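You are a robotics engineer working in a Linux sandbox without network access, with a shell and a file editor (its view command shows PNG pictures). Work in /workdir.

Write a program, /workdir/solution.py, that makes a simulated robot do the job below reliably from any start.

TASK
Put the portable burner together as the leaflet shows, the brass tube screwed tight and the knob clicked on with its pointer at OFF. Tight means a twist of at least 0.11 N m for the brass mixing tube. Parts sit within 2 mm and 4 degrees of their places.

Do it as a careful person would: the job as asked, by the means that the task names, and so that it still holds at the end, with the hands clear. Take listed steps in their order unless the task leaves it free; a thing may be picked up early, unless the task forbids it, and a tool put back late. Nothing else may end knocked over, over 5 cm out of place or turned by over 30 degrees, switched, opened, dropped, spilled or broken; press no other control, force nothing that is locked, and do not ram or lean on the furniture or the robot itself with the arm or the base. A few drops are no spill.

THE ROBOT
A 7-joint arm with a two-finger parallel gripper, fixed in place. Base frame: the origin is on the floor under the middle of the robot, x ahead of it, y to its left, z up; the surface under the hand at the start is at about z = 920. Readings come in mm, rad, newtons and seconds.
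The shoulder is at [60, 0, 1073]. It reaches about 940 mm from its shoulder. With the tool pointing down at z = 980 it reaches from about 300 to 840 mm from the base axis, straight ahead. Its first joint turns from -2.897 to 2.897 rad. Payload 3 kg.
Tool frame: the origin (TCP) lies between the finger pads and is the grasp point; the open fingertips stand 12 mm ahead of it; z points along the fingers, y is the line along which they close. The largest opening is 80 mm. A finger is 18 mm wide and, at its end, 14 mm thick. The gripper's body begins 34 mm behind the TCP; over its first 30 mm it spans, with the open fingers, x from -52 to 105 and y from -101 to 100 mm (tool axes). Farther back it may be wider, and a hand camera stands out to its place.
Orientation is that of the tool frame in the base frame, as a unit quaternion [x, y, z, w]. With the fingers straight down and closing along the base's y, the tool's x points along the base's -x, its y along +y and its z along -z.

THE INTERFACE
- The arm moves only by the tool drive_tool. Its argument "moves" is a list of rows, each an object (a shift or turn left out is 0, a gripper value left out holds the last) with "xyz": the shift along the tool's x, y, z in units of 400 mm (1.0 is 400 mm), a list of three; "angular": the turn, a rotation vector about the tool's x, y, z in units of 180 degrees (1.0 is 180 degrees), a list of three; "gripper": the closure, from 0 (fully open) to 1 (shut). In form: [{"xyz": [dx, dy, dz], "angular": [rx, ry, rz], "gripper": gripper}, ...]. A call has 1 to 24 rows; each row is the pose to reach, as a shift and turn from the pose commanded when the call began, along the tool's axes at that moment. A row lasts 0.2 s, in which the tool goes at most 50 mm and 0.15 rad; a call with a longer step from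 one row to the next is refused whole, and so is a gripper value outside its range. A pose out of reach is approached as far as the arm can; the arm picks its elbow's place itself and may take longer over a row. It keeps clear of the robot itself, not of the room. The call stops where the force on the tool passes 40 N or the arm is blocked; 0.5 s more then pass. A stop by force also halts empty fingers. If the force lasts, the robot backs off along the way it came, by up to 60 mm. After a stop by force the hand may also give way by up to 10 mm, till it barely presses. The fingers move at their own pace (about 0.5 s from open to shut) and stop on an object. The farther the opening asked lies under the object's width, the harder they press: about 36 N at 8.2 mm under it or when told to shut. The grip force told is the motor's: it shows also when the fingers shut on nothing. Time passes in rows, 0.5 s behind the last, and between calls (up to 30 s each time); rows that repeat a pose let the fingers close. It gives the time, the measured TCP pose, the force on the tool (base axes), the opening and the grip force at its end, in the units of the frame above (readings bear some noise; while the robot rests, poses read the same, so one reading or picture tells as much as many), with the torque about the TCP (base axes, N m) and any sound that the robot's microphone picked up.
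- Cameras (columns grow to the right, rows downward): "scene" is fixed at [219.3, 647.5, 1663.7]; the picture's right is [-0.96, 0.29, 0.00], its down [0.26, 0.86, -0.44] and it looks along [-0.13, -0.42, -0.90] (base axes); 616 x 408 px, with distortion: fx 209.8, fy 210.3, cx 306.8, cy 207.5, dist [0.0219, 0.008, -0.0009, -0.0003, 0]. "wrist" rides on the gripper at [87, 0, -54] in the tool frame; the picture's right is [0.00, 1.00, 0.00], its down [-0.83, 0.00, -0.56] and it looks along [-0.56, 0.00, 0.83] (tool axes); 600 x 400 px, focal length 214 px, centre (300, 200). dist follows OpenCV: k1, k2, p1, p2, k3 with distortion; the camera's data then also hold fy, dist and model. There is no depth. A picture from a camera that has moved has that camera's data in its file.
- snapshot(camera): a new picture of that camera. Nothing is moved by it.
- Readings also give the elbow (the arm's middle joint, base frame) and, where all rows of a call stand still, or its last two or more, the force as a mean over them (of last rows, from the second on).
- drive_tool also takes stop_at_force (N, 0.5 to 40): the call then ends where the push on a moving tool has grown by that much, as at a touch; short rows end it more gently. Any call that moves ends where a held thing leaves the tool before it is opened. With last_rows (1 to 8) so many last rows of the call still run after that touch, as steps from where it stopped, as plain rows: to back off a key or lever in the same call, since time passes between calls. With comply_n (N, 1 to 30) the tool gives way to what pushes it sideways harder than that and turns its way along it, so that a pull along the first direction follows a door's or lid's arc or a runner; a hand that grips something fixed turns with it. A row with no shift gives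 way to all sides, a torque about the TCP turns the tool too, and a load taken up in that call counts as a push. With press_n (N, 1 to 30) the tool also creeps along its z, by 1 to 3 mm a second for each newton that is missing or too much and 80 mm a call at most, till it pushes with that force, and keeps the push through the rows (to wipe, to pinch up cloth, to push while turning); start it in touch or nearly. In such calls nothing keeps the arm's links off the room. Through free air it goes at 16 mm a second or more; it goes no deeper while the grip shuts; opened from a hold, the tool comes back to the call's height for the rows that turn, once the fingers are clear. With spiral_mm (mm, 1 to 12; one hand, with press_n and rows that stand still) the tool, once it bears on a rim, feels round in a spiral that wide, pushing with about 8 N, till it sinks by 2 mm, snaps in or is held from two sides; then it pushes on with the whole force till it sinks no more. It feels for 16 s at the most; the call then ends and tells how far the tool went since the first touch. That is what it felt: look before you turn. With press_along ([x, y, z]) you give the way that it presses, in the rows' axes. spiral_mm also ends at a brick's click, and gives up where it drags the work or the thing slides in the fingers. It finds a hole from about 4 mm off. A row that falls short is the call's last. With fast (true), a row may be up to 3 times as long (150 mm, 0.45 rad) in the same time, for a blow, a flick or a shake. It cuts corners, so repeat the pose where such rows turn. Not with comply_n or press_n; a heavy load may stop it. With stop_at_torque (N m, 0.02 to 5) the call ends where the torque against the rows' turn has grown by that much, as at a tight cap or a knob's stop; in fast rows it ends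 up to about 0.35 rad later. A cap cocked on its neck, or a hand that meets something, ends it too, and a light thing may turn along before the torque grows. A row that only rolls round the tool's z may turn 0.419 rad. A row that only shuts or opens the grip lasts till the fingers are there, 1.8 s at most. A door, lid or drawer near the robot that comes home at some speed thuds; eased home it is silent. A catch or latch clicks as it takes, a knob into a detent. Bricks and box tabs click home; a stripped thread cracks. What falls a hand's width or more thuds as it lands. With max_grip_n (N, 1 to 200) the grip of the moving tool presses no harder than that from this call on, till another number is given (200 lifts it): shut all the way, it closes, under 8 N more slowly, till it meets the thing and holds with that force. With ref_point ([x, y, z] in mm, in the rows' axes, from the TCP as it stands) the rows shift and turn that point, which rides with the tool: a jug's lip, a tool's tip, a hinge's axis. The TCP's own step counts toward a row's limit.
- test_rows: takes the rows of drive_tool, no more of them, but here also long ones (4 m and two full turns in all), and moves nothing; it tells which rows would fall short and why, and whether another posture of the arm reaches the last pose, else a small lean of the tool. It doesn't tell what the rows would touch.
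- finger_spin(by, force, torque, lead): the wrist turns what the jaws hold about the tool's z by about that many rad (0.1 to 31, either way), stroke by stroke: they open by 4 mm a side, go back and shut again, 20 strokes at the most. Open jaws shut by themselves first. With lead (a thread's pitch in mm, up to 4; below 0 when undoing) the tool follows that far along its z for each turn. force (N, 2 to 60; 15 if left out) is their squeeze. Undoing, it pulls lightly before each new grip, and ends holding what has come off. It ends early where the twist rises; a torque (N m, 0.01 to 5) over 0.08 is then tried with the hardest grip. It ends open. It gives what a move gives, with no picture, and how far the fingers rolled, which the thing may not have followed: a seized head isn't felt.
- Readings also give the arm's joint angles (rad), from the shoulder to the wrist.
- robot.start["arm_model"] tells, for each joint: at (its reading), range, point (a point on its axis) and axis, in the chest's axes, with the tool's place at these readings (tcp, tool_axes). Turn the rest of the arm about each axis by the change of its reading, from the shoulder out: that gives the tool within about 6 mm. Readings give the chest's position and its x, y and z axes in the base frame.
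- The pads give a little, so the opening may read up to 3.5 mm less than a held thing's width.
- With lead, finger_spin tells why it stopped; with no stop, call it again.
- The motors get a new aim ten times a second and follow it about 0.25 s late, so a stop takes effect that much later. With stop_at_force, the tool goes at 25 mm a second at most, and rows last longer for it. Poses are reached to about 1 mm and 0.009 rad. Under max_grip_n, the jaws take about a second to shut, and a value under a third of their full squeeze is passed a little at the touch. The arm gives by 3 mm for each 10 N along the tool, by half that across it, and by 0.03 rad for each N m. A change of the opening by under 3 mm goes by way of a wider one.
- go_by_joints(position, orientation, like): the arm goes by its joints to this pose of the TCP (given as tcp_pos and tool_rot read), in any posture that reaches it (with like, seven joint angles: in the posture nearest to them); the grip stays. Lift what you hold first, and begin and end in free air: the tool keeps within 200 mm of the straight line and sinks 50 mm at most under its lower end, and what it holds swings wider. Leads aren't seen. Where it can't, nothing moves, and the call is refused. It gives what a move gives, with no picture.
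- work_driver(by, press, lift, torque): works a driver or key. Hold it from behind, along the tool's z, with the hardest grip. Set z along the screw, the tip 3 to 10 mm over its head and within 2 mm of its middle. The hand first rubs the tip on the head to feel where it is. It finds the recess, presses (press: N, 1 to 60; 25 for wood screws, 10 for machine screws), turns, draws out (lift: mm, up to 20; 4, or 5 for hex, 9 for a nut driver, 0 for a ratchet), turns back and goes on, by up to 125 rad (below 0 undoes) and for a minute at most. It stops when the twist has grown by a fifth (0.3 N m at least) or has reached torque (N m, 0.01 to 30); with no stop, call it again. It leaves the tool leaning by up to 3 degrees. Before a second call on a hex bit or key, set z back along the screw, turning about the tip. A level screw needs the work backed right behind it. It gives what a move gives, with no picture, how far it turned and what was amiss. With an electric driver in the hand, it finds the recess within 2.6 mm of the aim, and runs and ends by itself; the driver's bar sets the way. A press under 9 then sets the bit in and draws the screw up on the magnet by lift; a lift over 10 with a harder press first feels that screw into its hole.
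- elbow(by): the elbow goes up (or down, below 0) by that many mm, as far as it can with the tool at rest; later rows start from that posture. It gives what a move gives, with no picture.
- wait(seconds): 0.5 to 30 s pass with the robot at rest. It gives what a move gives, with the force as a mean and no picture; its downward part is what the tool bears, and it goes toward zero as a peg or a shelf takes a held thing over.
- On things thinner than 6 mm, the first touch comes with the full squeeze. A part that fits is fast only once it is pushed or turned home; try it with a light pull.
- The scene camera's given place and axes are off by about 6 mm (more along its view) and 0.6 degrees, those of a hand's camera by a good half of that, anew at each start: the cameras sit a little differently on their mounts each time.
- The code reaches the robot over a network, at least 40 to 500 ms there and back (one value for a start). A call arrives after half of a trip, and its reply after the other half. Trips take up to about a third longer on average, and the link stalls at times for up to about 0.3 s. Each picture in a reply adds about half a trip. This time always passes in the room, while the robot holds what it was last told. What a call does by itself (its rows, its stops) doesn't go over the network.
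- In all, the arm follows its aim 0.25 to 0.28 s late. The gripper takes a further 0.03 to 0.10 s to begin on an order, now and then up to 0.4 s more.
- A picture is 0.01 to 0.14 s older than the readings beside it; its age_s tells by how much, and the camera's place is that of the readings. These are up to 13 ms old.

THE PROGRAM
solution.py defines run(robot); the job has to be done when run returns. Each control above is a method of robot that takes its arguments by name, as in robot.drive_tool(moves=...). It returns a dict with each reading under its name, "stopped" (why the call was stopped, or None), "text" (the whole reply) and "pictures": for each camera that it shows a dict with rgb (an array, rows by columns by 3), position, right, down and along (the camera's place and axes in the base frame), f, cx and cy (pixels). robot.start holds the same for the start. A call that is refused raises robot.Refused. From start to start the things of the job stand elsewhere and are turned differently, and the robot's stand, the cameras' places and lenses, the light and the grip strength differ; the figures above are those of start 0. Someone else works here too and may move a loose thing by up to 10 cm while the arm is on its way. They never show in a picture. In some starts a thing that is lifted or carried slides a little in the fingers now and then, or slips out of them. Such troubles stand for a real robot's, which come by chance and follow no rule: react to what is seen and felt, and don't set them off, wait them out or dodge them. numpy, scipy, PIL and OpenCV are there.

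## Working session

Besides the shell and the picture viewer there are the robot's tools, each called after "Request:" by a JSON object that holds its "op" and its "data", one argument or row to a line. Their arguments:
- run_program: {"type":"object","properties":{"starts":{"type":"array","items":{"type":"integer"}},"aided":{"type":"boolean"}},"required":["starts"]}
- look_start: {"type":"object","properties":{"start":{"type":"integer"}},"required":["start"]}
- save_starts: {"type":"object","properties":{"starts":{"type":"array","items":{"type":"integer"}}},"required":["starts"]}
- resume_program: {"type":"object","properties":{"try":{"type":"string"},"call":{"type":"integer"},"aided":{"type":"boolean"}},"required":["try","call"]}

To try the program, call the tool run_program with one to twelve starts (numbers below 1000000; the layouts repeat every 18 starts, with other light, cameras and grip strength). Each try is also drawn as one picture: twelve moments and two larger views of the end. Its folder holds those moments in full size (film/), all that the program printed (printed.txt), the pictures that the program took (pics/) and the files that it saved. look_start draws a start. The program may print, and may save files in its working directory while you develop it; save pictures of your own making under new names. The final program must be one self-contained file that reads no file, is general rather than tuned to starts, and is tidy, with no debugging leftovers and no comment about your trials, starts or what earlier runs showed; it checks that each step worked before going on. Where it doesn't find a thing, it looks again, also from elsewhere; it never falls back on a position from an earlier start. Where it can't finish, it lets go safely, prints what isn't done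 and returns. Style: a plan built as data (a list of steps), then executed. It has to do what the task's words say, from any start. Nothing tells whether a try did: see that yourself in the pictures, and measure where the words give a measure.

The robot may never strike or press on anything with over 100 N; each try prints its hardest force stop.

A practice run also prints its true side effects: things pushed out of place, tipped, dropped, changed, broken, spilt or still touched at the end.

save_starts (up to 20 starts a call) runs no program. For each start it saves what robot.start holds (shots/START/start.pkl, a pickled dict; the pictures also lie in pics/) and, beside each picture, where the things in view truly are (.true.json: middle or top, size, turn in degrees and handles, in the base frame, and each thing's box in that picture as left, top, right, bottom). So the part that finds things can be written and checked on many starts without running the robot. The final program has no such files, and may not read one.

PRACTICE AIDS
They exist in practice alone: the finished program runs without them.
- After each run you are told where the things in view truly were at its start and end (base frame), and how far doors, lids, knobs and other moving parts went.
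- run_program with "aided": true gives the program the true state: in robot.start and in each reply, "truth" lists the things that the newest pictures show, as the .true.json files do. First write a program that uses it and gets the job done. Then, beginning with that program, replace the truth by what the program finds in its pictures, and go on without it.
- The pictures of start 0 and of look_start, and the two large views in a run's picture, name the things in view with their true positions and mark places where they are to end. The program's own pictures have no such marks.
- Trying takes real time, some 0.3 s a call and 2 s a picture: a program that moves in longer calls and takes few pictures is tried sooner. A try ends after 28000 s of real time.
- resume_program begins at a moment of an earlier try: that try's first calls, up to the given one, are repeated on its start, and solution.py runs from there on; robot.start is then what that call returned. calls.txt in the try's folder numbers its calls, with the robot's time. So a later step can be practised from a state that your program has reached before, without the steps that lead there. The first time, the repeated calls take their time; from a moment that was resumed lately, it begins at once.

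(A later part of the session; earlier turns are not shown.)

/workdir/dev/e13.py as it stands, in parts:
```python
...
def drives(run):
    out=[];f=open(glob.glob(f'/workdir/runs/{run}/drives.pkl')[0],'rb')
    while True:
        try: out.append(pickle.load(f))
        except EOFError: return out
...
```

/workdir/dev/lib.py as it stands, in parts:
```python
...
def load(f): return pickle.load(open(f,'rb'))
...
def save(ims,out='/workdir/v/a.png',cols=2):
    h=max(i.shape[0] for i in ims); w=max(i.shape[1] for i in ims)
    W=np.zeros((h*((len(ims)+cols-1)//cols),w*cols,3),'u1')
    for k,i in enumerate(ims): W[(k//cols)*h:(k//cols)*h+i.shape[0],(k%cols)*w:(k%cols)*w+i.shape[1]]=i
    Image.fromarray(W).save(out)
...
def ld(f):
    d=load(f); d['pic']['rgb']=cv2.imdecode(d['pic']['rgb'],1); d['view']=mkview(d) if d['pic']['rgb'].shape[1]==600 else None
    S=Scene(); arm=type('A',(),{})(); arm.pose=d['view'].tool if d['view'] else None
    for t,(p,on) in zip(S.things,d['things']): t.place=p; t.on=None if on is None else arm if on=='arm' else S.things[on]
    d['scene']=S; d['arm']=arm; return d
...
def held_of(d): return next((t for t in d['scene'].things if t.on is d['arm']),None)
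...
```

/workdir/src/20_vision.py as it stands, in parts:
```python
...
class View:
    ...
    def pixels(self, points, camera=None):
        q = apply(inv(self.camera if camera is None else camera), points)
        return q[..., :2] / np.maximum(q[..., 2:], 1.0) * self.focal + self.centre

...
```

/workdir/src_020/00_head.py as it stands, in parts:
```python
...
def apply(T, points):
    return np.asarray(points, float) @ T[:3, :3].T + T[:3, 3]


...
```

```bash
cd /workdir && cat dev/log.py dev/mk.sh dev/x_lay.py dev/lib.py dev/t_knob.py dev/t_plan.py; grep -l "heard: pop" runs/0*/log.txt; ls runs | tail -15
```

```text
# ---- development layer
import pickle as _pk, time as _time, traceback as _tb, sys as _sys
np.set_printoptions(suppress=True, linewidth=250, precision=1)
_F = open('log.txt', 'w', buffering=1)
_S = {'n': 0, 'job': None, 'truth': None}
_SKIP = ('clock', 'tcp_pos', 'tool_rot', 'wrist_force', 'moment', 'finger_gap', 'grip_force', 'joint', 'elbow', 'chest', 'mean force')
def _log(*a): print(*a, file=_F)
def _who():
    f = _sys._getframe(2); out = []
    while f and len(out) < 3:
        if f.f_code.co_name not in ('go', 'move', 'drive', 'w', '<listcomp>', '<genexpr>', 'lift', 'call', 'ask', 'look') and not f.f_code.co_name.startswith('_'): out.append(f.f_code.co_name)
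        f = f.f_back
    return '<'.join(out[:2])
def _d(T): return f"{T[:3,3]} r{turn_of(T)}"
def _true(t):
    T = flat(*t['centre'][:2], t['foot_top_z'][0], t['yaw']); n = t['name']
    if 'case' in n: T = T @ pose((0, 19, 58))
    if 'wok' in n and t['tilt'] < 20: T = T @ pose((22.3, 0, 0))
    if 'knob' in n: T = T @ flat(0, 0, 0, 90)
    return T
def _near(thing, T):
    c = [t for t in _S['truth'] or [] if t['name'] == thing.kind.name or 'case' in t['name'] and thing.kind is CASE]
    if not c: return ''
    t = min(c, key=lambda t: apart(_true(t), T))
    return f" TRUE-me {(_true(t) - T)[:3,3]} yaw {wrap(yaw_of(_true(t)) - yaw_of(T)):.0f} tilt {t['tilt']}"
class _Robot:
    def __init__(s, r): s.r = r; s.start = r.start; s.Refused = r.Refused
    def __getattr__(s, name):
        def w(**k):
            rep = getattr(s.r, name)(**k); _S['n'] += 1
            if name == 'snapshot':
                _S['truth'] = rep.get('truth'); j = _S['job']; pic = dict(rep['pictures'][k['camera']]); pic['rgb'] = cv2.imencode('.png', np.asarray(pic['rgb']))[1]
                th = j.scene.things
                _pk.dump({'pic': pic, 'mount': j.arm.mount, 'gap': j.arm.gap, 'off': np.mean(j.arm.offsets + [np.zeros(3)], 0), 'keys': list(rep), 'truth': rep.get('truth'),
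                          'things': [(t.place if not t.leads or t is j.case else None, th.index(t.on) if isinstance(t.on, Thing) else None if t.on is None else 'arm') for t in th]}, open(f"snap_{_S['n']:03d}_{_who().replace('<', '-')}.pkl", 'wb'))
                _log(f"{_S['n']:3d} look {_who()}")
                seen = _S.setdefault('seen', {})
                for i, t in enumerate(rep.get('truth') or []):
                    if 'wok' in t['name'] and t['tilt'] < 20: continue
                    old = seen.get(t['name']); seen[t['name']] = t
                    if old and not (j.held and j.held.kind.name == t['name']) and (np.linalg.norm(np.subtract(old['centre'], t['centre'])) > 4 or abs(old['tilt'] - t['tilt']) > 4): _log('    MOVED', t['name'], old['centre'], '->', t['centre'], 'yaw', old['yaw'], t['yaw'], 'tilt', t['tilt'])
            else:
                _pk.dump((name, k, {a: b for a, b in rep.items() if a not in ('pictures', 'truth')}), _D)
                o = {a: b for a, b in k.items() if a not in ('moves', 'press_along')}
                _log(f"{_S['n']:3d} {rep['clock']:6.1f} {name[:6]} {_who()} n{len(k.get('moves', []))} {o or ''} p={np.array(rep['tcp_pos'])} F={np.array(rep['wrist_force'])} gap={rep['finger_gap']} q3={rep['joint angles'][2]:.1f}", ' | '.join(l[:110] for l in rep['text'].split('\n') if not l.startswith(_SKIP)))
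            return rep
        return w
def _wrap(cls, name, after):
    old = getattr(cls, name)
    def w(s, *a, **k):
        r = old(s, *a, **k); after(s, r, *a, **k); return r
    setattr(cls, name, w)
_wrap(Scene, 'judge', lambda s, r, thing, views, T, *a: _log(f"    judge {thing.kind.name} {r.pose[:2,3]} moved {apart(r.pose, T):.1f} share {r.share:.2f}/{r.count}{_near(thing, r.pose)}") if 'search' not in _who() else None)
_wrap(Scene, 'search', lambda s, r, thing, *a, **k: _log(f"    search {thing.kind.name} {r}" + (f" {thing.pose[:2,3]}{_near(thing, thing.pose)}" if r else '')))
_wrap(Scene, 'search_fallen', lambda s, r, thing, *a: _log(f"    FALLEN {thing.kind.name} {r} tilts {len(a[2])} " + (f"{_d(thing.pose)}{_near(thing, thing.pose)}" if r else '') + f" cpu {_time.process_time():.0f}"))
_wrap(Scene, 'inspect', lambda s, r, thing, views: _log(f"    SEATED {thing.kind.name} {_d(inv(thing.pose) @ r.pose)} share {r.share:.2f}/{r.count} views {len(views)}{_near(thing, thing.pose)} cpu {_time.process_time():.0f}"))
def _bf(*a, **k):
    r = _bf0(*a, **k); _S['fit'] = r; _S['starts'] = len(a[2]); return r
_bf0, best_fit = best_fit, _bf
def _hold(s, r, *a):
    if not s.hold.shows and not a: return
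    f = _S.get('fit') if s.hold.shows else None
    _log(f"    hold {s.held.place[:3,3]} lean {(s.held.place[:2,2]*57.3)}" + (f" fit {f.share:.2f}/{f.count}/{_S['starts']}" if f else '') + _near(s.held, s.held.pose))
_wrap(Job, 'check_hold', _hold)
_D = open('drives.pkl', 'wb', buffering=0)
_wrap(Job, 'miss', lambda s, r, seat: _log(f"    miss {r} turn {turn_of(s.held.pose @ inv(seat.pose))}"))
_wrap(Job, 'approach', lambda s, r, *a: _log(f"    grasp cost {r[0].cost:.1f} lean {180 - tilt_of(r[0].tool()):.0f} wrist {wrist_turn(r[0].tool()):.0f} width {r[0].hold.width} {'stop' if r[0].seat.on is None else ''} cpu {_time.process_time():.0f}"))
_wrap(Job, '__init__', lambda s, r, *a: _S.update(job=s))
_wrap(Setback, '__init__', lambda s, r, *a: _log('SETBACK', a))
_wrap(Stuck, '__init__', lambda s, r, *a: _log('STUCK', a))
_fp = Job.fit_part
def _fit_part(s, step): _log('=====', step.part.name); return _fp(s, step)
Job.fit_part = _fit_part
_run = run
def run(robot):
    try: _run(_Robot(robot))
    except Exception: _log(_tb.format_exc()); print(_tb.format_exc()[-600:])
#!/bin/bash
cd /workdir; cat src/*.py dev/log.py "$@" > solution.py; python3 -m pyflakes solution.py 2>/dev/null; python3 -c "import ast;ast.parse(open('solution.py').read())"

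_fp2 = Job.fit_part
_laid = []
def _carry(s, things, target):
    for _ in range(3):
        seat = s.pick_up(things, target); things = [s.held]; s.put_aside(seat)
        if np.allclose(seat.pose, target.pose, atol=0.01): break
    return things[0]
def _fit_part2(s, step):
    if step.part is WOK_FINGER and step not in _laid and len(_laid) < 3:
        _laid.append(step); _log('===== LAY', len(_laid))
        rng = np.random.default_rng(int(abs(s.case.pose[1, 3]) * 10) + len(_laid))
        things = [t for t in s.scene.of(WOK_FINGER) if t.on is s.scene.rest]
        lying = [t for t in s.stops(things[0]) if tilt_of(t.pose) > 45]
        targets = lying
        if len(_laid) == 1:
            targets = [Thing(WOK_FINGER, s.case.pose @ flat(x, -118, 0) @ w) for x in (-72, 72) for w in WOK_FINGER.ways_to_lie(30)[12:]]
            R = Relief(s.scene.bodies()); targets = [t for t in targets if R.room(apply(t.pose, rim_points(WOK_FINGER.shape, 5)) + (0, 0, 3)).min() > 0] or lying
        for k in rng.permutation(len(targets)):
            try: s.easiest(things, targets[k])
            except Setback: continue
            thing = _carry(s, things, targets[k]); break
        if len(_laid) == 3:
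            holds = WOK_FINGER.holds; WOK_FINGER.holds = holds[3:]; _log('===== ARM HOLD')
            try:
                for k in rng.permutation(len(lying)):
                    if choose_grasp(s.scene, thing, lying[k]).cost < 24: _carry(s, [thing], lying[k]); break
            finally: WOK_FINGER.holds = holds
        thing.lose([flat(*(thing.pose[:3, 3] + rng.normal(0, 30, 3)))])
    return _fp2(s, step)
Job.fit_part = _fit_part2
import glob,pickle,sys
for f in sorted(glob.glob('/workdir/src/*.py')): exec(compile(open(f).read(),f,'exec'))
from PIL import Image
from scipy.optimize import least_squares
LOG=[]
def trace(*a): LOG.append(a)
np.set_printoptions(suppress=True,linewidth=200,precision=2)
def load(f): return pickle.load(open(f,'rb'))
def overlay(view,items,scale=4,pad=25,others=(),box=None,gamma=1.3):
    """items: (shape,T)"""
    os_=[]
    for k,(shape,T) in enumerate(items):
        o=Outline(view,shape,T,list(others)+[b for j,b in enumerate(items) if j!=k])
        if len(o.points): o.search(T,2); os_.append((o,view.pixels(apply(T,o.points)),o.misses(T)))
    if box is None:
        if os_:
            P=np.concatenate([p for o,p,m in os_]); box=np.r_[np.maximum(P.min(0)-pad,0),P.max(0)+pad].astype(int)
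        else: box=(0,0,600,400)
    im=view.rgb[box[1]:box[3],box[0]:box[2]]; im=(255*(im/255)**(1/gamma)).astype('u1')
    if scale>20: scale=scale/max(im.shape[:2])
    im=cv2.resize(im,None,fx=scale,fy=scale,interpolation=cv2.INTER_CUBIC)
    for o,p,m in os_:
        for q,w,e in zip(p,o.weight,m):
            c=(0,255,0) if w>.15 and abs(e)<.9 else (255,0,0)
            cv2.circle(im,tuple(((q-box[:2]+.5)*scale-.5).round().astype(int).tolist()),1,c,-1)
    return im
def save(ims,out='/workdir/v/a.png',cols=2):
    h=max(i.shape[0] for i in ims); w=max(i.shape[1] for i in ims)
    W=np.zeros((h*((len(ims)+cols-1)//cols),w*cols,3),'u1')
    for k,i in enumerate(ims): W[(k//cols)*h:(k//cols)*h+i.shape[0],(k%cols)*w:(k%cols)*w+i.shape[1]]=i
    Image.fromarray(W).save(out)
def snaps(run): return {'_'.join(f.split('/')[-1].split('_')[2:])[:-4]:load(f) for f in sorted(glob.glob(f'/workdir/runs/{run}*/snap*.pkl'))}
def dimfit(views,make,d0,T,slack,others=(),mount_slack=np.zeros(6),dslack=1.0,iters=4):
    """fit dims too (dev only). make(d)->shape with the same topology"""
    d=np.array(d0,float); slack=np.r_[slack,mount_slack]; free=slack>0; x=np.zeros(free.sum()); dslack=np.broadcast_to(dslack,len(d))
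    def unpack(x):
        full=np.zeros(12); full[free]=x*slack[free]; return T@pose(full[:3],full[3:6]),pose(full[6:9],full[9:])
    for it in range(iters):
        reach=(5,3,2,2,2,2,2)[it]
        body,mount=unpack(x); os_=[]; D=[]
        for v in views:
            old=v.camera; v.camera=old@mount
            o=Outline(v,make(d),body,others); 
            if len(o.points):
                o.search(body,reach)
                # derivative of points wrt dims by nearest edge points
                def pts(dd):
                    P=[]
                    for s in make(dd): P.append(apply(s.at,s.edges(apply(inv(body@s.at),v.eye),2.0)[0]))
                    return np.concatenate(P)
                from scipy.spatial import cKDTree
                G=[]
                for k in range(len(d)):
                    e=np.eye(len(d))[k]*1e-4; P=pts(d+e); dist,i=cKDTree(P).query(o.points); g=(P[i]-o.points)/1e-4; g[dist>1e-3]=0; G.append(g)
                os_.append(o); D.append(np.array(G))
            v.camera=old
        P0=[o.points.copy() for o in os_]
        def res(y):
            body,mount=unpack(y[:len(x)]); out=[]
            for o,G,P in zip(os_,D,P0):
                o.points=P+np.einsum('k,kij->ij',y[len(x):],G); out.append(o.misses(body,o.view.camera@mount)*np.sqrt(o.weight))
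            return np.concatenate(out+[y[:len(x)]*.5,(d+y[len(x):]-d0)/dslack*.5])
        r=least_squares(res,np.r_[x,0*d],loss='cauchy',f_scale=reach/5)
        x=r.x[:len(x)]; d=d+r.x[len(x):]
    body,mount=unpack(x)
    print('dims',d,'pos',body[:3,3],'yaw %.2f tilt %.2f'%(yaw_of(body),tilt_of(body)),'mount',mount[:3,3],turn_of(mount),'med',np.median(abs(r.fun)).round(3),len(r.fun))
    return d,body,mount
def lsn(run): return sorted(glob.glob(f'/workdir/runs/{run}*/snap*.pkl'))
def vw(f):
    d=load(f); return mkview(d) if d['pic']['rgb'].shape[1]==600 else View(d['pic'])
TC1 = flat(457.56, 33.4, 978, -91.63)
def desc(T): return f"{T[:3,3]} yaw={yaw_of(T):.1f} zax={T[:2,2]*57.3}"
import json,time
def layout(s):
    """merged truth of layout s%18"""
    th=[]
    L=[json.load(open(f'/workdir/shots/{s%18}/pics/000_{c}.true.json'))['things'] for c in ('scene','wrist')]+[load(f)['truth'] for f in glob.glob(f'/workdir/runs/01[34]_start{18+s%18}/snap*')]
    for l in L:
        for t in l:
            if not any(t['name']==u['name'] and np.linalg.norm(np.subtract(t['centre'],u['centre']))<5 for u in th): th.append(t)
    out={}
    for t in th:
        T=flat(*t['centre'][:2],t['foot_top_z'][0],t['yaw']); n=t['name']
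        if 'case' in n: T=T@pose((0,19,58))
        if 'wok' in n: T=T@pose((22.3,0,0)); out.setdefault('wok',[]).append(T); continue
        if 'knob' in n: T=T@flat(0,0,0,90)
        out[n]=T
    return out
def survey(s): return {f.split('_')[-1][:-4]:vw(f) for f in sorted(glob.glob(f'/workdir/runs/01[34]_start{s}/snap*'))}
def csurvey(s):
    V=survey(s); C,M=load('/workdir/dev/cal.pkl')[s]
    for v in V.values(): v.camera=v.given@M
    return V,C
NAMES={'brass mixing tube':TUBE,'drip ring':DRIP_RING,'large burner crown':LARGE_CROWN,'cap ring':CAP_RING,'small burner crown':SMALL_CROWN,'small burner cap':SMALL_CAP,'gas knob':KNOB}
def ld(f):
    d=load(f); d['pic']['rgb']=cv2.imdecode(d['pic']['rgb'],1); d['view']=mkview(d) if d['pic']['rgb'].shape[1]==600 else None
    S=Scene(); arm=type('A',(),{})(); arm.pose=d['view'].tool if d['view'] else None
    for t,(p,on) in zip(S.things,d['things']): t.place=p; t.on=None if on is None else arm if on=='arm' else S.things[on]
    d['scene']=S; d['arm']=arm; return d
def sn(run,n): return ld(glob.glob(f'/workdir/runs/{run}*/snap_{n:03d}_*')[0])

def mkview(d):
    off=d.get('off',np.zeros(3)); return View(d['pic'],d['mount'],given_pose(d['pic'])@inv(shifted(CAMERA_ON_TOOL,off*(abs(off)>0.8))),d['gap'])
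def true_pose(t):
    T = flat(*t['centre'][:2], t['foot_top_z'][0], t['yaw']); n = t['name']
    if 'case' in n: T = T @ pose((0, 19, 58))
    if 'wok' in n and t['tilt'] < 20: T = T @ pose((22.3, 0, 0))
    if 'knob' in n: T = T @ flat(0, 0, 0, 90)
    return T
def held_of(d): return next((t for t in d['scene'].things if t.on is d['arm']),None)
def truth_of(d,t,T=None):
    c=[u for u in d['truth'] or [] if u['name']==t.kind.name]
    return min(c,key=lambda u:np.linalg.norm((true_pose(u)-(t.pose if T is None else T))[:3,3])) if c else None
exec(open('/workdir/dev/lib.py').read())
POINTER=KNOB.shape[1:]
def job(f):
    d=ld(f); S=d['scene']; h=S.of(KNOB)[0]; v=d['view']
    if not d['truth'] or h.place is None: return None
    mode=0 if 'bring_over' in f and held_of(d) is h else 1 if 'pick_up-' in f and apart(v.tool,h.pose)<20 and h.on is None else 2 if h.on is S.case else None
    u=truth_of(d,h)
    if mode is None or u is None or apart(true_pose(u),h.pose)>5: return None
    y=yaw_of(true_pose(u)); out=[]; others=S.bodies(h)
    for tw,dz in ((0,0),(14,0),(-25,3)):
        T=shifted(h.pose,(0,0,dz*(mode==0)))@flat(0,0,0,tw)
        body=fit([v],KNOB_BODY,T,[3,3,0,0,0,0],others,(5,3,2,2)).pose
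        r=fit([v],POINTER,turn_to_pointer([v],body),[2,2,0,0,0,15],others+[(KNOB_BODY,body)],(5,4,3,2,2,2))
        out+=[wrap(yaw_of(r.pose)-y),r.share,r.count]
    return (f[14:35],mode,wrap(yaw_of(S.judge(h,[v],h.pose).pose)-y),*out)
from multiprocessing import Pool
fs=sorted(f for r in ('018','019','020','022') for f in glob.glob(f'/workdir/runs/{r}*/snap*') if 'bring_over' in f or 'pick_up-' in f or 'check_seats' in f)
with Pool(2) as p: R=[r for r in p.map(job,fs,4) if r]
for mode in range(3):
    A=np.array([r[2:] for r in R if r[1]==mode]); print(mode,len(A)); print(np.percentile(A,(0,5,50,95,100),axis=0)); print(A.std(0))
for r in R:
    if max(abs(np.array(r[3::3])))>3 and r[1]<2: print(r[0],np.array(r[1:]).round(1).tolist())
exec(open('/workdir/dev/lib.py').read())
def scene(s):
    S=Scene(); L=layout(s)
    for t,(n,p) in zip(S.things,load(f'/workdir/dev/scene{s}.pkl')): t.place=p
    S.rest.place=L['finger rest']
    return S
def job(s):
    S=scene(s); out=[]; done=[]; t0=time.process_time(); J=Job.__new__(Job); J.scene=S; J.case=S.case; J.vacated=[]; rng=np.random.default_rng(s)
    def chain(ts,seat):
        o=''
        for k in range(4):
            try: g=J.easiest(ts,seat)
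            except Setback: return o+'NONE',ts[0]
            t=g.thing; o+=f"{g.cost:.0f}/{180-tilt_of(g.tool()):.0f}"+'.*+'[t.kind.holds.index(g.hold)].strip('.')
            if t.pose[2,3]<TABLE_Z+1: J.vacated.append(t.pose)
            t.put(g.seat.pose,g.seat.on); ts=[t]
            if g.seat.on: return o,t
            o+='>' if tilt_of(t.pose)>45 or t.kind is not WOK_FINGER else '^'
        return o+'LOOP',t
    for st in PLAN:
        kind=st.part; seat=Thing(kind,st.seat,S.case); ts=[t for t in S.of(kind) if t not in done]
        if kind is WOK_FINGER and FALL:
            ts=[J.easiest(ts,seat).thing]; R=Relief(S.bodies(ts[0])); W=kind.ways_to_lie(15)[24:]
            while True:
                a=rng.random(); at=a*S.rest.pose[:2,3]+(1-a)*seat.pose[:2,3]+rng.normal(0,50,2); T=flat(*at,0)@W[rng.integers(48)]; rim=rim_points(kind.shape,5)
                T=shifted(T,(0,0,-R.fall(apply(T,rim))))
                if min(abs(T[2,3]-3.85-np.array([920,978])))<1.5 and R.room(apply(T,rim)+(0,0,3*(T[2,3]>960))).min()>0: break
            ts[0].put(T); out.append('c' if T[2,3]>960 else 't')
        o,t=chain(ts,seat); out.append(o); done.append(t); t.put(seat.pose,S.case)
    return f"{s%18:2d} "+' '.join(out)+f" {time.process_time()-t0:.0f}s"
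FALL='f' in sys.argv
if __name__=='__main__':
  from multiprocessing import Pool
  with Pool(2) as p:
    for r in p.imap(job,[int(a) for a in sys.argv[1:] if a!='f'] or range(18,36)): print(r,flush=True)
runs/018_start43/log.txt
runs/018_start48/log.txt
runs/022_start21/log.txt
020_start71
020_start8
021_start50
022_start0
022_start1
022_start10
022_start17
022_start2
022_start21
022_start3
022_start4
022_start5
022_start6
022_start7
022_start9
```

```bash
cd /workdir && for r in 018_start43 018_start48 022_start21 022_start3; do echo "#### $r"; awk '/===== gas knob/{f=1} f' runs/$r/log.txt | grep -E "set_down|click_on|heard|miss|hold|grasp|SEATED|judge gas" | cut -c1-230; done
```

```text
#### 018_start43
    judge gas knob [ 448.1 -276.4] moved 1.0 sure 0.92 TRUE-me [-0.1 -0.6  0. ] yaw -0 tilt 0
    grasp cost 12.4 lean 5 wrist 69
    judge gas knob [ 448.1 -276.4] moved 1.0 sure 0.84 TRUE-me [-0.1 -0.6  0. ] yaw -1 tilt 0
    hold [-1.4  0.  23.6] lean [5.1 0. ] fit 0.75/81/1 true [-0.8  0.6 23.7] TRUE-me [ 0.7 -0.6 -0.1] yaw -1 tilt 0
313  766.9 drive_ set_down<fit_part n7 {'stop_at_force': 4} p=[ 418.9   -4.3 1018.3] F=[-0.3 -0.7 -0.8] gap=34.8 q3=-0.5 
314  768.2 drive_ settle<set_down n2  p=[ 419.8   -6.8 1020.8] F=[ 0.1 -1.4 -0.1] gap=34.8 q3=-0.5 
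315  769.6 drive_ settle<set_down n2  p=[ 420.    -5.6 1020.7] F=[-0.1 -0.1  0.1] gap=34.8 q3=-0.5 
316  772.8 drive_ set_down<fit_part n14 {'stop_at_force': 4} p=[ 419.3   -6.3 1003.7] F=[-2.5 -1.1 -1.3] gap=34.8 q3=-0.5 heard: snap | stopped in row 11: the force on the tool changed by as much as was asked; the commanded pose n
317 look look<set_down
    hold [-1.4  0.  23.6] lean [5.1 0. ] fit 0.75/81/1 true [-0.6 -0.1 23.8] TRUE-me [ 0.8  0.1 -0.2] yaw -0 tilt 0
    miss [-0.5 -0.3  0.2] turn [-0.2  0.4  0.3]
318  776.5 drive_ press<click_on n10 {'press_n': 11} p=[ 419.3   -6.2 1003.7] F=[-0.7 -2.9  9.7] gap=34.8 q3=-0.5 
319 look look<click_on
    hold [-1.4  0.  23.6] lean [5.1 0. ] fit 0.75/80/1 true [-0.9  0.2 24. ] TRUE-me [ 0.5 -0.2 -0.4] yaw -0 tilt 0
    miss [-0.2  0.1  0.4] turn [-0.2 -0.1  0.3]
320  779.8 drive_ click_on<fit_part n8  p=[ 419.    -5.4 1003.5] F=[-2.1 -2.4  1.8] gap=34.8 q3=-0.5 heard: pop
321  781.1 drive_ click_on<fit_part n9 {'stop_at_force': 3} p=[ 419.1   -5.9 1003.8] F=[ 0.4 -3.6 -1.9] gap=34.8 q3=-0.5 heard: snap | stopped in row 2: the force on the tool changed by as much as was asked; the commanded pose now
    SEATED gas knob [0.  0.1 0.2] r[-0.1 -0.   0.7] share 0.86/119 TRUE-me [ 0.3 -0.1  0. ] yaw -1 tilt 0 cpu 164
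#### 018_start48
    judge gas knob [649.9  88.3] moved 0.6 sure 0.91 TRUE-me [0.1 0.7 0. ] yaw 0 tilt 0
    grasp cost 11.4 lean 0 wrist 139
    judge gas knob [649.4  88.3] moved 0.9 sure 0.86 TRUE-me [0.6 0.7 0. ] yaw -1 tilt 0
    hold [-0.4  0.  23.2] lean [-0.  0.] fit 0.77/56/1 true [-1.2  0.5 23. ] TRUE-me [0.2 0.9 0.2] yaw -1 tilt 0
268  610.4 drive_ set_down<fit_part n6 {'stop_at_force': 4} p=[ 371.4  306.3 1020.6] F=[ 0.2  0.  -0.8] gap=35.0 q3=0.6 
269  611.4 drive_ settle<set_down n2  p=[ 371.5  306.3 1020.6] F=[-1.8 -0.2 -0.7] gap=35.0 q3=0.6 
270  612.5 drive_ settle<set_down n2  p=[ 371.5  306.3 1020.6] F=[-1.  -0.5  0.1] gap=35.0 q3=0.6 
271  614.3 drive_ set_down<fit_part n14 {'stop_at_force': 4} p=[ 371.2  306.8 1015.2] F=[-0.6 -0.3  0.7] gap=35.0 q3=0.6 stopped in row 6: the force on the tool changed by as much as was asked; the commanded pose now lies on the r
272 look look<set_down
    hold [-0.4  0.  23.2] lean [-0.  0.] fit 0.84/57/1 true [-1.4  0.1 23.2] TRUE-me [0.6 0.8 0. ] yaw -2 tilt 0
    miss [ 0.2 -1.  12. ] turn [-0.  -0.  -0.3]
273  617.4 drive_ press<click_on n10 {'press_n': 11} p=[ 370.2  306.7 1003.5] F=[-6.6 -4.6 10.4] gap=35.0 q3=0.6 heard: snap
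274 look look<click_on
    hold [-0.4  0.  23.2] lean [-0.  0.] fit 0.80/46/1 true [-1.1  0.1 23.5] TRUE-me [ 0.5  0.6 -0.3] yaw -2 tilt 0
    miss [-0.6 -0.8  0.3] turn [ 0.1  0.  -0.3]
275  620.0 drive_ click_on<fit_part n8  p=[ 370.2  306.8 1003.5] F=[-4.1 -2.8  2.3] gap=35.0 q3=0.6 
276  621.3 drive_ click_on<fit_part n9 {'stop_at_force': 3} p=[ 370.7  306.9 1004.4] F=[ 0.  -0.4  2.2] gap=35.3 q3=0.6 heard: pop | stopped in row 3: the force on the tool changed by as much as was asked; the commanded pose now l
    SEATED gas knob [ 0.7 -0.1  0.3] r[-0.  0. -1.] share 0.94/104 TRUE-me [-0.1 -0.2  1. ] yaw -2 tilt 0 cpu 179
#### 022_start21
    judge gas knob [734.   92.5] moved 1.5 share 0.99/90 TRUE-me [-0.   0.5  0. ] yaw -1 tilt 0
    grasp cost 18.0 lean 25 wrist -15 width 35  cpu 744
    judge gas knob [734.9  92.6] moved 0.7 share 0.98/91 TRUE-me [-0.9  0.4  0. ] yaw 1 tilt 0
480 look bring_over<set_down
    hold [ 6.7 -0.  25.2] lean [-24.1   0. ] TRUE-me [-0.7 -0.1  0. ] yaw 1 tilt 0
481 1346.1 drive_ set_down<fit_part n7 {'stop_at_force': 4} p=[ 329.5  284.5 1023.2] F=[-0.3 -0.7 -0.2] gap=34.1 q3=0.2 
482 1347.1 drive_ settle<set_down n2  p=[ 330.1  283.6 1023. ] F=[-0.2 -0.2  0.2] gap=34.1 q3=0.2 
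483 1349.0 drive_ set_down<fit_part n14 {'stop_at_force': 4} p=[ 330.7  283.8 1017.3] F=[ 1.1 -0.5  0.5] gap=34.1 q3=0.2 stopped in row 6: the force on the tool changed by as much as was asked; the commanded pose now lies on the r
    miss [ 0.7  0.4 11.6] turn [ 0.2  0.2 -0.3]
484 1351.5 drive_ press<click_on n10 {'press_n': 11} p=[ 331.   283.2 1005.7] F=[ 3.1 -4.3 11.6] gap=34.1 q3=0.2 heard: snap
    miss [ 1.1 -0.3  0. ] turn [-0.  -0.1 -0.3]
485 1353.7 drive_ click_on<fit_part n8  p=[ 331.   283.2 1005.7] F=[ 6.7 -1.5 -0.2] gap=34.1 q3=0.2 
486 1355.1 drive_ click_on<fit_part n9 {'stop_at_force': 3} p=[ 330.1  283.5 1006.6] F=[ 0.  -0.9  2.5] gap=34.1 q3=0.2 heard: pop | stopped in row 4: the force on the tool changed by as much as was asked; the commanded pose now l
    SEATED gas knob [ 2.1 -1.6  0. ] r[ 0.   0.  -1.9] share 0.70/93 views 1 TRUE-me [ 1.2 -0.8  1. ] yaw 0 tilt 0 cpu 747
    SEATED gas knob [-0.1 -0.4  0. ] r[0.  0.  0.9] share 0.59/177 views 2 TRUE-me [1. 0. 1.] yaw 0 tilt 0 cpu 749
    SEATED small burner cap [0.4 1.2 0. ] r[0. 0. 0.] share 0.53/99 views 2 TRUE-me [-0.3 -0.1  0. ] yaw -77 tilt 0 cpu 753
    SEATED wok support finger [0.3 0.3 0.3] r[ 0.3 -0.   0.5] share 0.81/189 views 2 TRUE-me [ 0.6 -0.6  0. ] yaw 0 tilt 0 cpu 753
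    SEATED wok support finger [ 0.9 -0.9 -0.2] r[-1.1 -0.4 -0.2] share 0.82/199 views 2 TRUE-me [ 0.2 -1.   0. ] yaw 0 tilt 0 cpu 753
    SEATED wok support finger [-0.5  0.3 -0.1] r[ 0.1 -0.3  0.3] share 0.90/156 views 2 TRUE-me [-0.8 -0.2  0. ] yaw 0 tilt 0 cpu 753
    SEATED wok support finger [ 1.1 -0.7 -0.2] r[-0.3 -0.4  0.2] share 0.91/79 views 2 TRUE-me [ 0.8 -0.6  0. ] yaw 0 tilt 0 cpu 754
    SEATED gas knob [-0.1 -0.1  0. ] r[ 0.   0.  -0.2] share 0.85/176 views 2 TRUE-me [1. 0. 1.] yaw 0 tilt 0 cpu 754
#### 022_start3
    judge gas knob [734.1  92.9] moved 0.8 share 1.00/88 TRUE-me [-0.1  0.1  0. ] yaw -0 tilt 0
    grasp cost 19.0 lean 25 wrist -14 width 35  cpu 589
    judge gas knob [735.   93.5] moved 0.6 share 0.03/94 TRUE-me [44.  43.5  0. ] yaw -98 tilt 0
    judge gas knob [784.9 142.8] moved 0.2 share 0.93/89 TRUE-me [0.1 0.2 0. ] yaw 1 tilt 0
    grasp cost 26.8 lean 0 wrist -57 width 35 stop cpu 644
    judge gas knob [784.9 142.3] moved 0.7 share 1.00/101 TRUE-me [0.1 0.7 0. ] yaw 3 tilt 0
    hold [-0.2  0.  23.5] lean [-0.1  0. ] TRUE-me [ 0.5 -0.8 -0.4] yaw 15 tilt 0
    judge gas knob [ 70.6 569.3] moved 0.6 share 1.00/90 TRUE-me [ 0.4 -0.3  0. ] yaw 0 tilt 0
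    grasp cost 10.0 lean 5 wrist 61 width 35  cpu 649
    judge gas knob [ 70.1 569.4] moved 1.0 share 0.96/105 TRUE-me [ 0.9 -0.4  0. ] yaw 2 tilt 0
392 look bring_over<set_down
    hold [ 0.9  0.  23.7] lean [-5.1  0. ] TRUE-me [-0.1  0.2 -0.6] yaw 8 tilt 0
393 1143.8 drive_ set_down<fit_part n7 {'stop_at_force': 4} p=[ 332.6  284.7 1020.2] F=[ 0.4 -0.5 -0.2] gap=34.6 q3=0.5 
394 1145.4 drive_ set_down<fit_part n14 {'stop_at_force': 4} p=[ 332.9  285.6 1015.6] F=[-0.3 -0.7  0.2] gap=34.6 q3=0.5 stopped in row 5: the force on the tool changed by as much as was asked; the commanded pose now lies on the r
    miss [ 0.4  0.7 11.9] turn [-0.3 -0.1  0.1]
395 1148.0 drive_ press<click_on n10 {'press_n': 11} p=[ 333.6  285.  1004. ] F=[ 0.  -5.8 11.6] gap=34.6 q3=0.5 heard: snap
    miss [1.1 0.1 0.3] turn [-0.1 -0.2 -0. ]
396 1150.2 drive_ click_on<fit_part n8  p=[ 333.6  285.  1004. ] F=[ 2.2 -3.3  1.8] gap=34.6 q3=0.5 
397 1151.3 drive_ click_on<fit_part n9 {'stop_at_force': 3} p=[ 333.6  285.  1004. ] F=[ 3.  -1.8  0.1] gap=34.6 q3=0.5 stopped in row 3: the force on the tool changed by as much as was asked; the commanded pose now lies on the ro
    SEATED gas knob [-0.1 -0.5  0. ] r[0.  0.  6.3] share 0.78/108 views 1 TRUE-me [ 0.7 -0.5  0. ] yaw 8 tilt 0 cpu 651
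    SEATED gas knob [-0.2 -0.1  0. ] r[0.  0.  6.5] share 0.85/192 views 2 TRUE-me [ 0.5 -0.2  0. ] yaw 8 tilt 0 cpu 653
    SEATED gas knob [-0.3  0.   0. ] r[0.  0.  6.4] share 0.84/279 views 3 TRUE-me [ 0.5 -0.1  0. ] yaw 8 tilt 0 cpu 656
    SEATED gas knob [-0.2  0.1  0. ] r[0.  0.  6.3] share 0.85/377 views 4 TRUE-me [ 0.5 -0.   0. ] yaw 8 tilt 0 cpu 660
    SEATED small burner cap [-0.6  1.4  0. ] r[0. 0. 0.] share 0.60/98 views 2 TRUE-me [-0.7 -0.4  0. ] yaw -77 tilt 0 cpu 664
    SEATED wok support finger [0.2 0.1 0.3] r[0.1 0.1 1. ] share 0.86/191 views 2 TRUE-me [0.5 0.  0. ] yaw 1 tilt 0 cpu 664
    SEATED wok support finger [ 0.5 -0.9 -0.1] r[-0.6 -0.2 -0.4] share 0.89/198 views 2 TRUE-me [-0.2 -0.2  0. ] yaw 0 tilt 0 cpu 665
    SEATED wok support finger [0.1 0.2 0.1] r[ 0.  -0.1  1.1] share 0.89/157 views 2 TRUE-me [-0.1 -0.3  0. ] yaw 1 tilt 0 cpu 665
    SEATED wok support finger [ 1.   0.1 -0.1] r[-0.2 -0.2 -0.2] share 0.92/76 views 2 TRUE-me [-0.5  0.1  0. ] yaw 0 tilt 0 cpu 665
    SEATED gas knob [-0.4  0.   0. ] r[0.  0.  7.5] share 0.93/171 views 2 TRUE-me [ 0.5 -0.2  0. ] yaw 8 tilt 0 cpu 665
    SEATED gas knob [-0.3  0.2  0. ] r[0.  0.  7.5] share 0.93/269 views 3 TRUE-me [0.5 0.  0. ] yaw 8 tilt 0 cpu 668
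```

```bash
cd /workdir && grep -h -o "heard: [a-z ,A-Z]*" runs/0{18,19,20,22}*/log.txt | sort | uniq -c; python3 - <<'E'
import pickle
f=open('/workdir/runs/022_start21/drives.pkl','rb')
while True:
    try: n,k,r=pickle.load(f)
    except EOFError: break
    if 'heard' in r['text']: print(list(r), r.get('heard'), repr(r['text'])[-400:])
E
```

```text
      1 heard: pop
      2 heard: pop 
     15 heard: snap
     17 heard: snap 
      3 heard: thud
     10 heard: thud 
['stopped', 'text', 'clock', 'tcp_pos', 'tool_rot', 'wrist_force', 'mean force', 'moment', 'finger_gap', 'grip_force', 'joint angles', 'elbow', "joints allow a turn about the tool's z of", 'chest position', 'chest axes', 'heard'] snap : [3.1, -4.3, 11.6]\nmean force: [2.94, -2.49, 6.94]\nmoment: [-0.16, -0.06, -0.02]\nfinger_gap: 34.1\ngrip_force: 23.2\njoint angles: [0.616, -0.553, 0.246, 2.932, -0.122, 0.349, 0.515]\nelbow: [-32.8, -38.3, 1384.0]\njoints allow a turn about the tool's z of: [2.269, -4.887]\nchest position: [0.1, -0.1, 1072.8]\nchest axes: [[1.0, 0.0, 0.0], [0.0, 1.0, 0.0002], [0.0, -0.0002, 1.0]]\nheard: snap"
['stopped', 'text', 'clock', 'tcp_pos', 'tool_rot', 'wrist_force', 'moment', 'finger_gap', 'grip_force', 'joint angles', 'elbow', "joints allow a turn about the tool's z of", 'chest position', 'chest axes', 'heard', 'stopped in row 4'] pop 2, -0.557, 0.243, 2.93, -0.119, 0.356, 0.511]\nelbow: [-30.8, -40.9, 1383.3]\njoints allow a turn about the tool's z of: [2.094, -4.887]\nchest position: [0.1, 0.1, 1072.8]\nchest axes: [[1.0, 0.0, 0.0], [0.0, 1.0, 0.0], [0.0, 0.0, 1.0]]\nheard: pop\nstopped in row 4: the force on the tool changed by as much as was asked; the commanded pose now lies on the row's line, as far along as the tool got"
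```

```bash
cd /workdir && export OMP_NUM_THREADS=1 OPENBLAS_NUM_THREADS=1 && cat > dev/t_knob2.py <<'E'
exec(open('/workdir/dev/lib.py').read())
fs=sorted(f for r in ('018','019','020','022') for f in glob.glob(f'/workdir/runs/{r}*/snap*') if 'bring_over' in f)
D=[]
for f in fs:
    raw=load(f)
    if raw['things'][10][1]!='arm' or not raw['truth']: continue
    D.append(f)
pickle.dump(D,open('/workdir/dev/knobhand.pkl','wb')); print(len(D))
ims=[]
for f in D[:36]:
    d=ld(f); h=held_of(d); v=d['view']; c=v.pixels(apply(h.pose,(0,0,22))).astype(int)
    im=v.rgb[max(c[1]-30,0):c[1]+40,c[0]-45:c[0]+45]; im=cv2.resize(im.astype('u1'),None,fx=2.6,fy=2.6,interpolation=cv2.INTER_CUBIC); ims.append(im)
save(ims,cols=6)
E
python3 dev/t_knob2.py
```

```text
41
```

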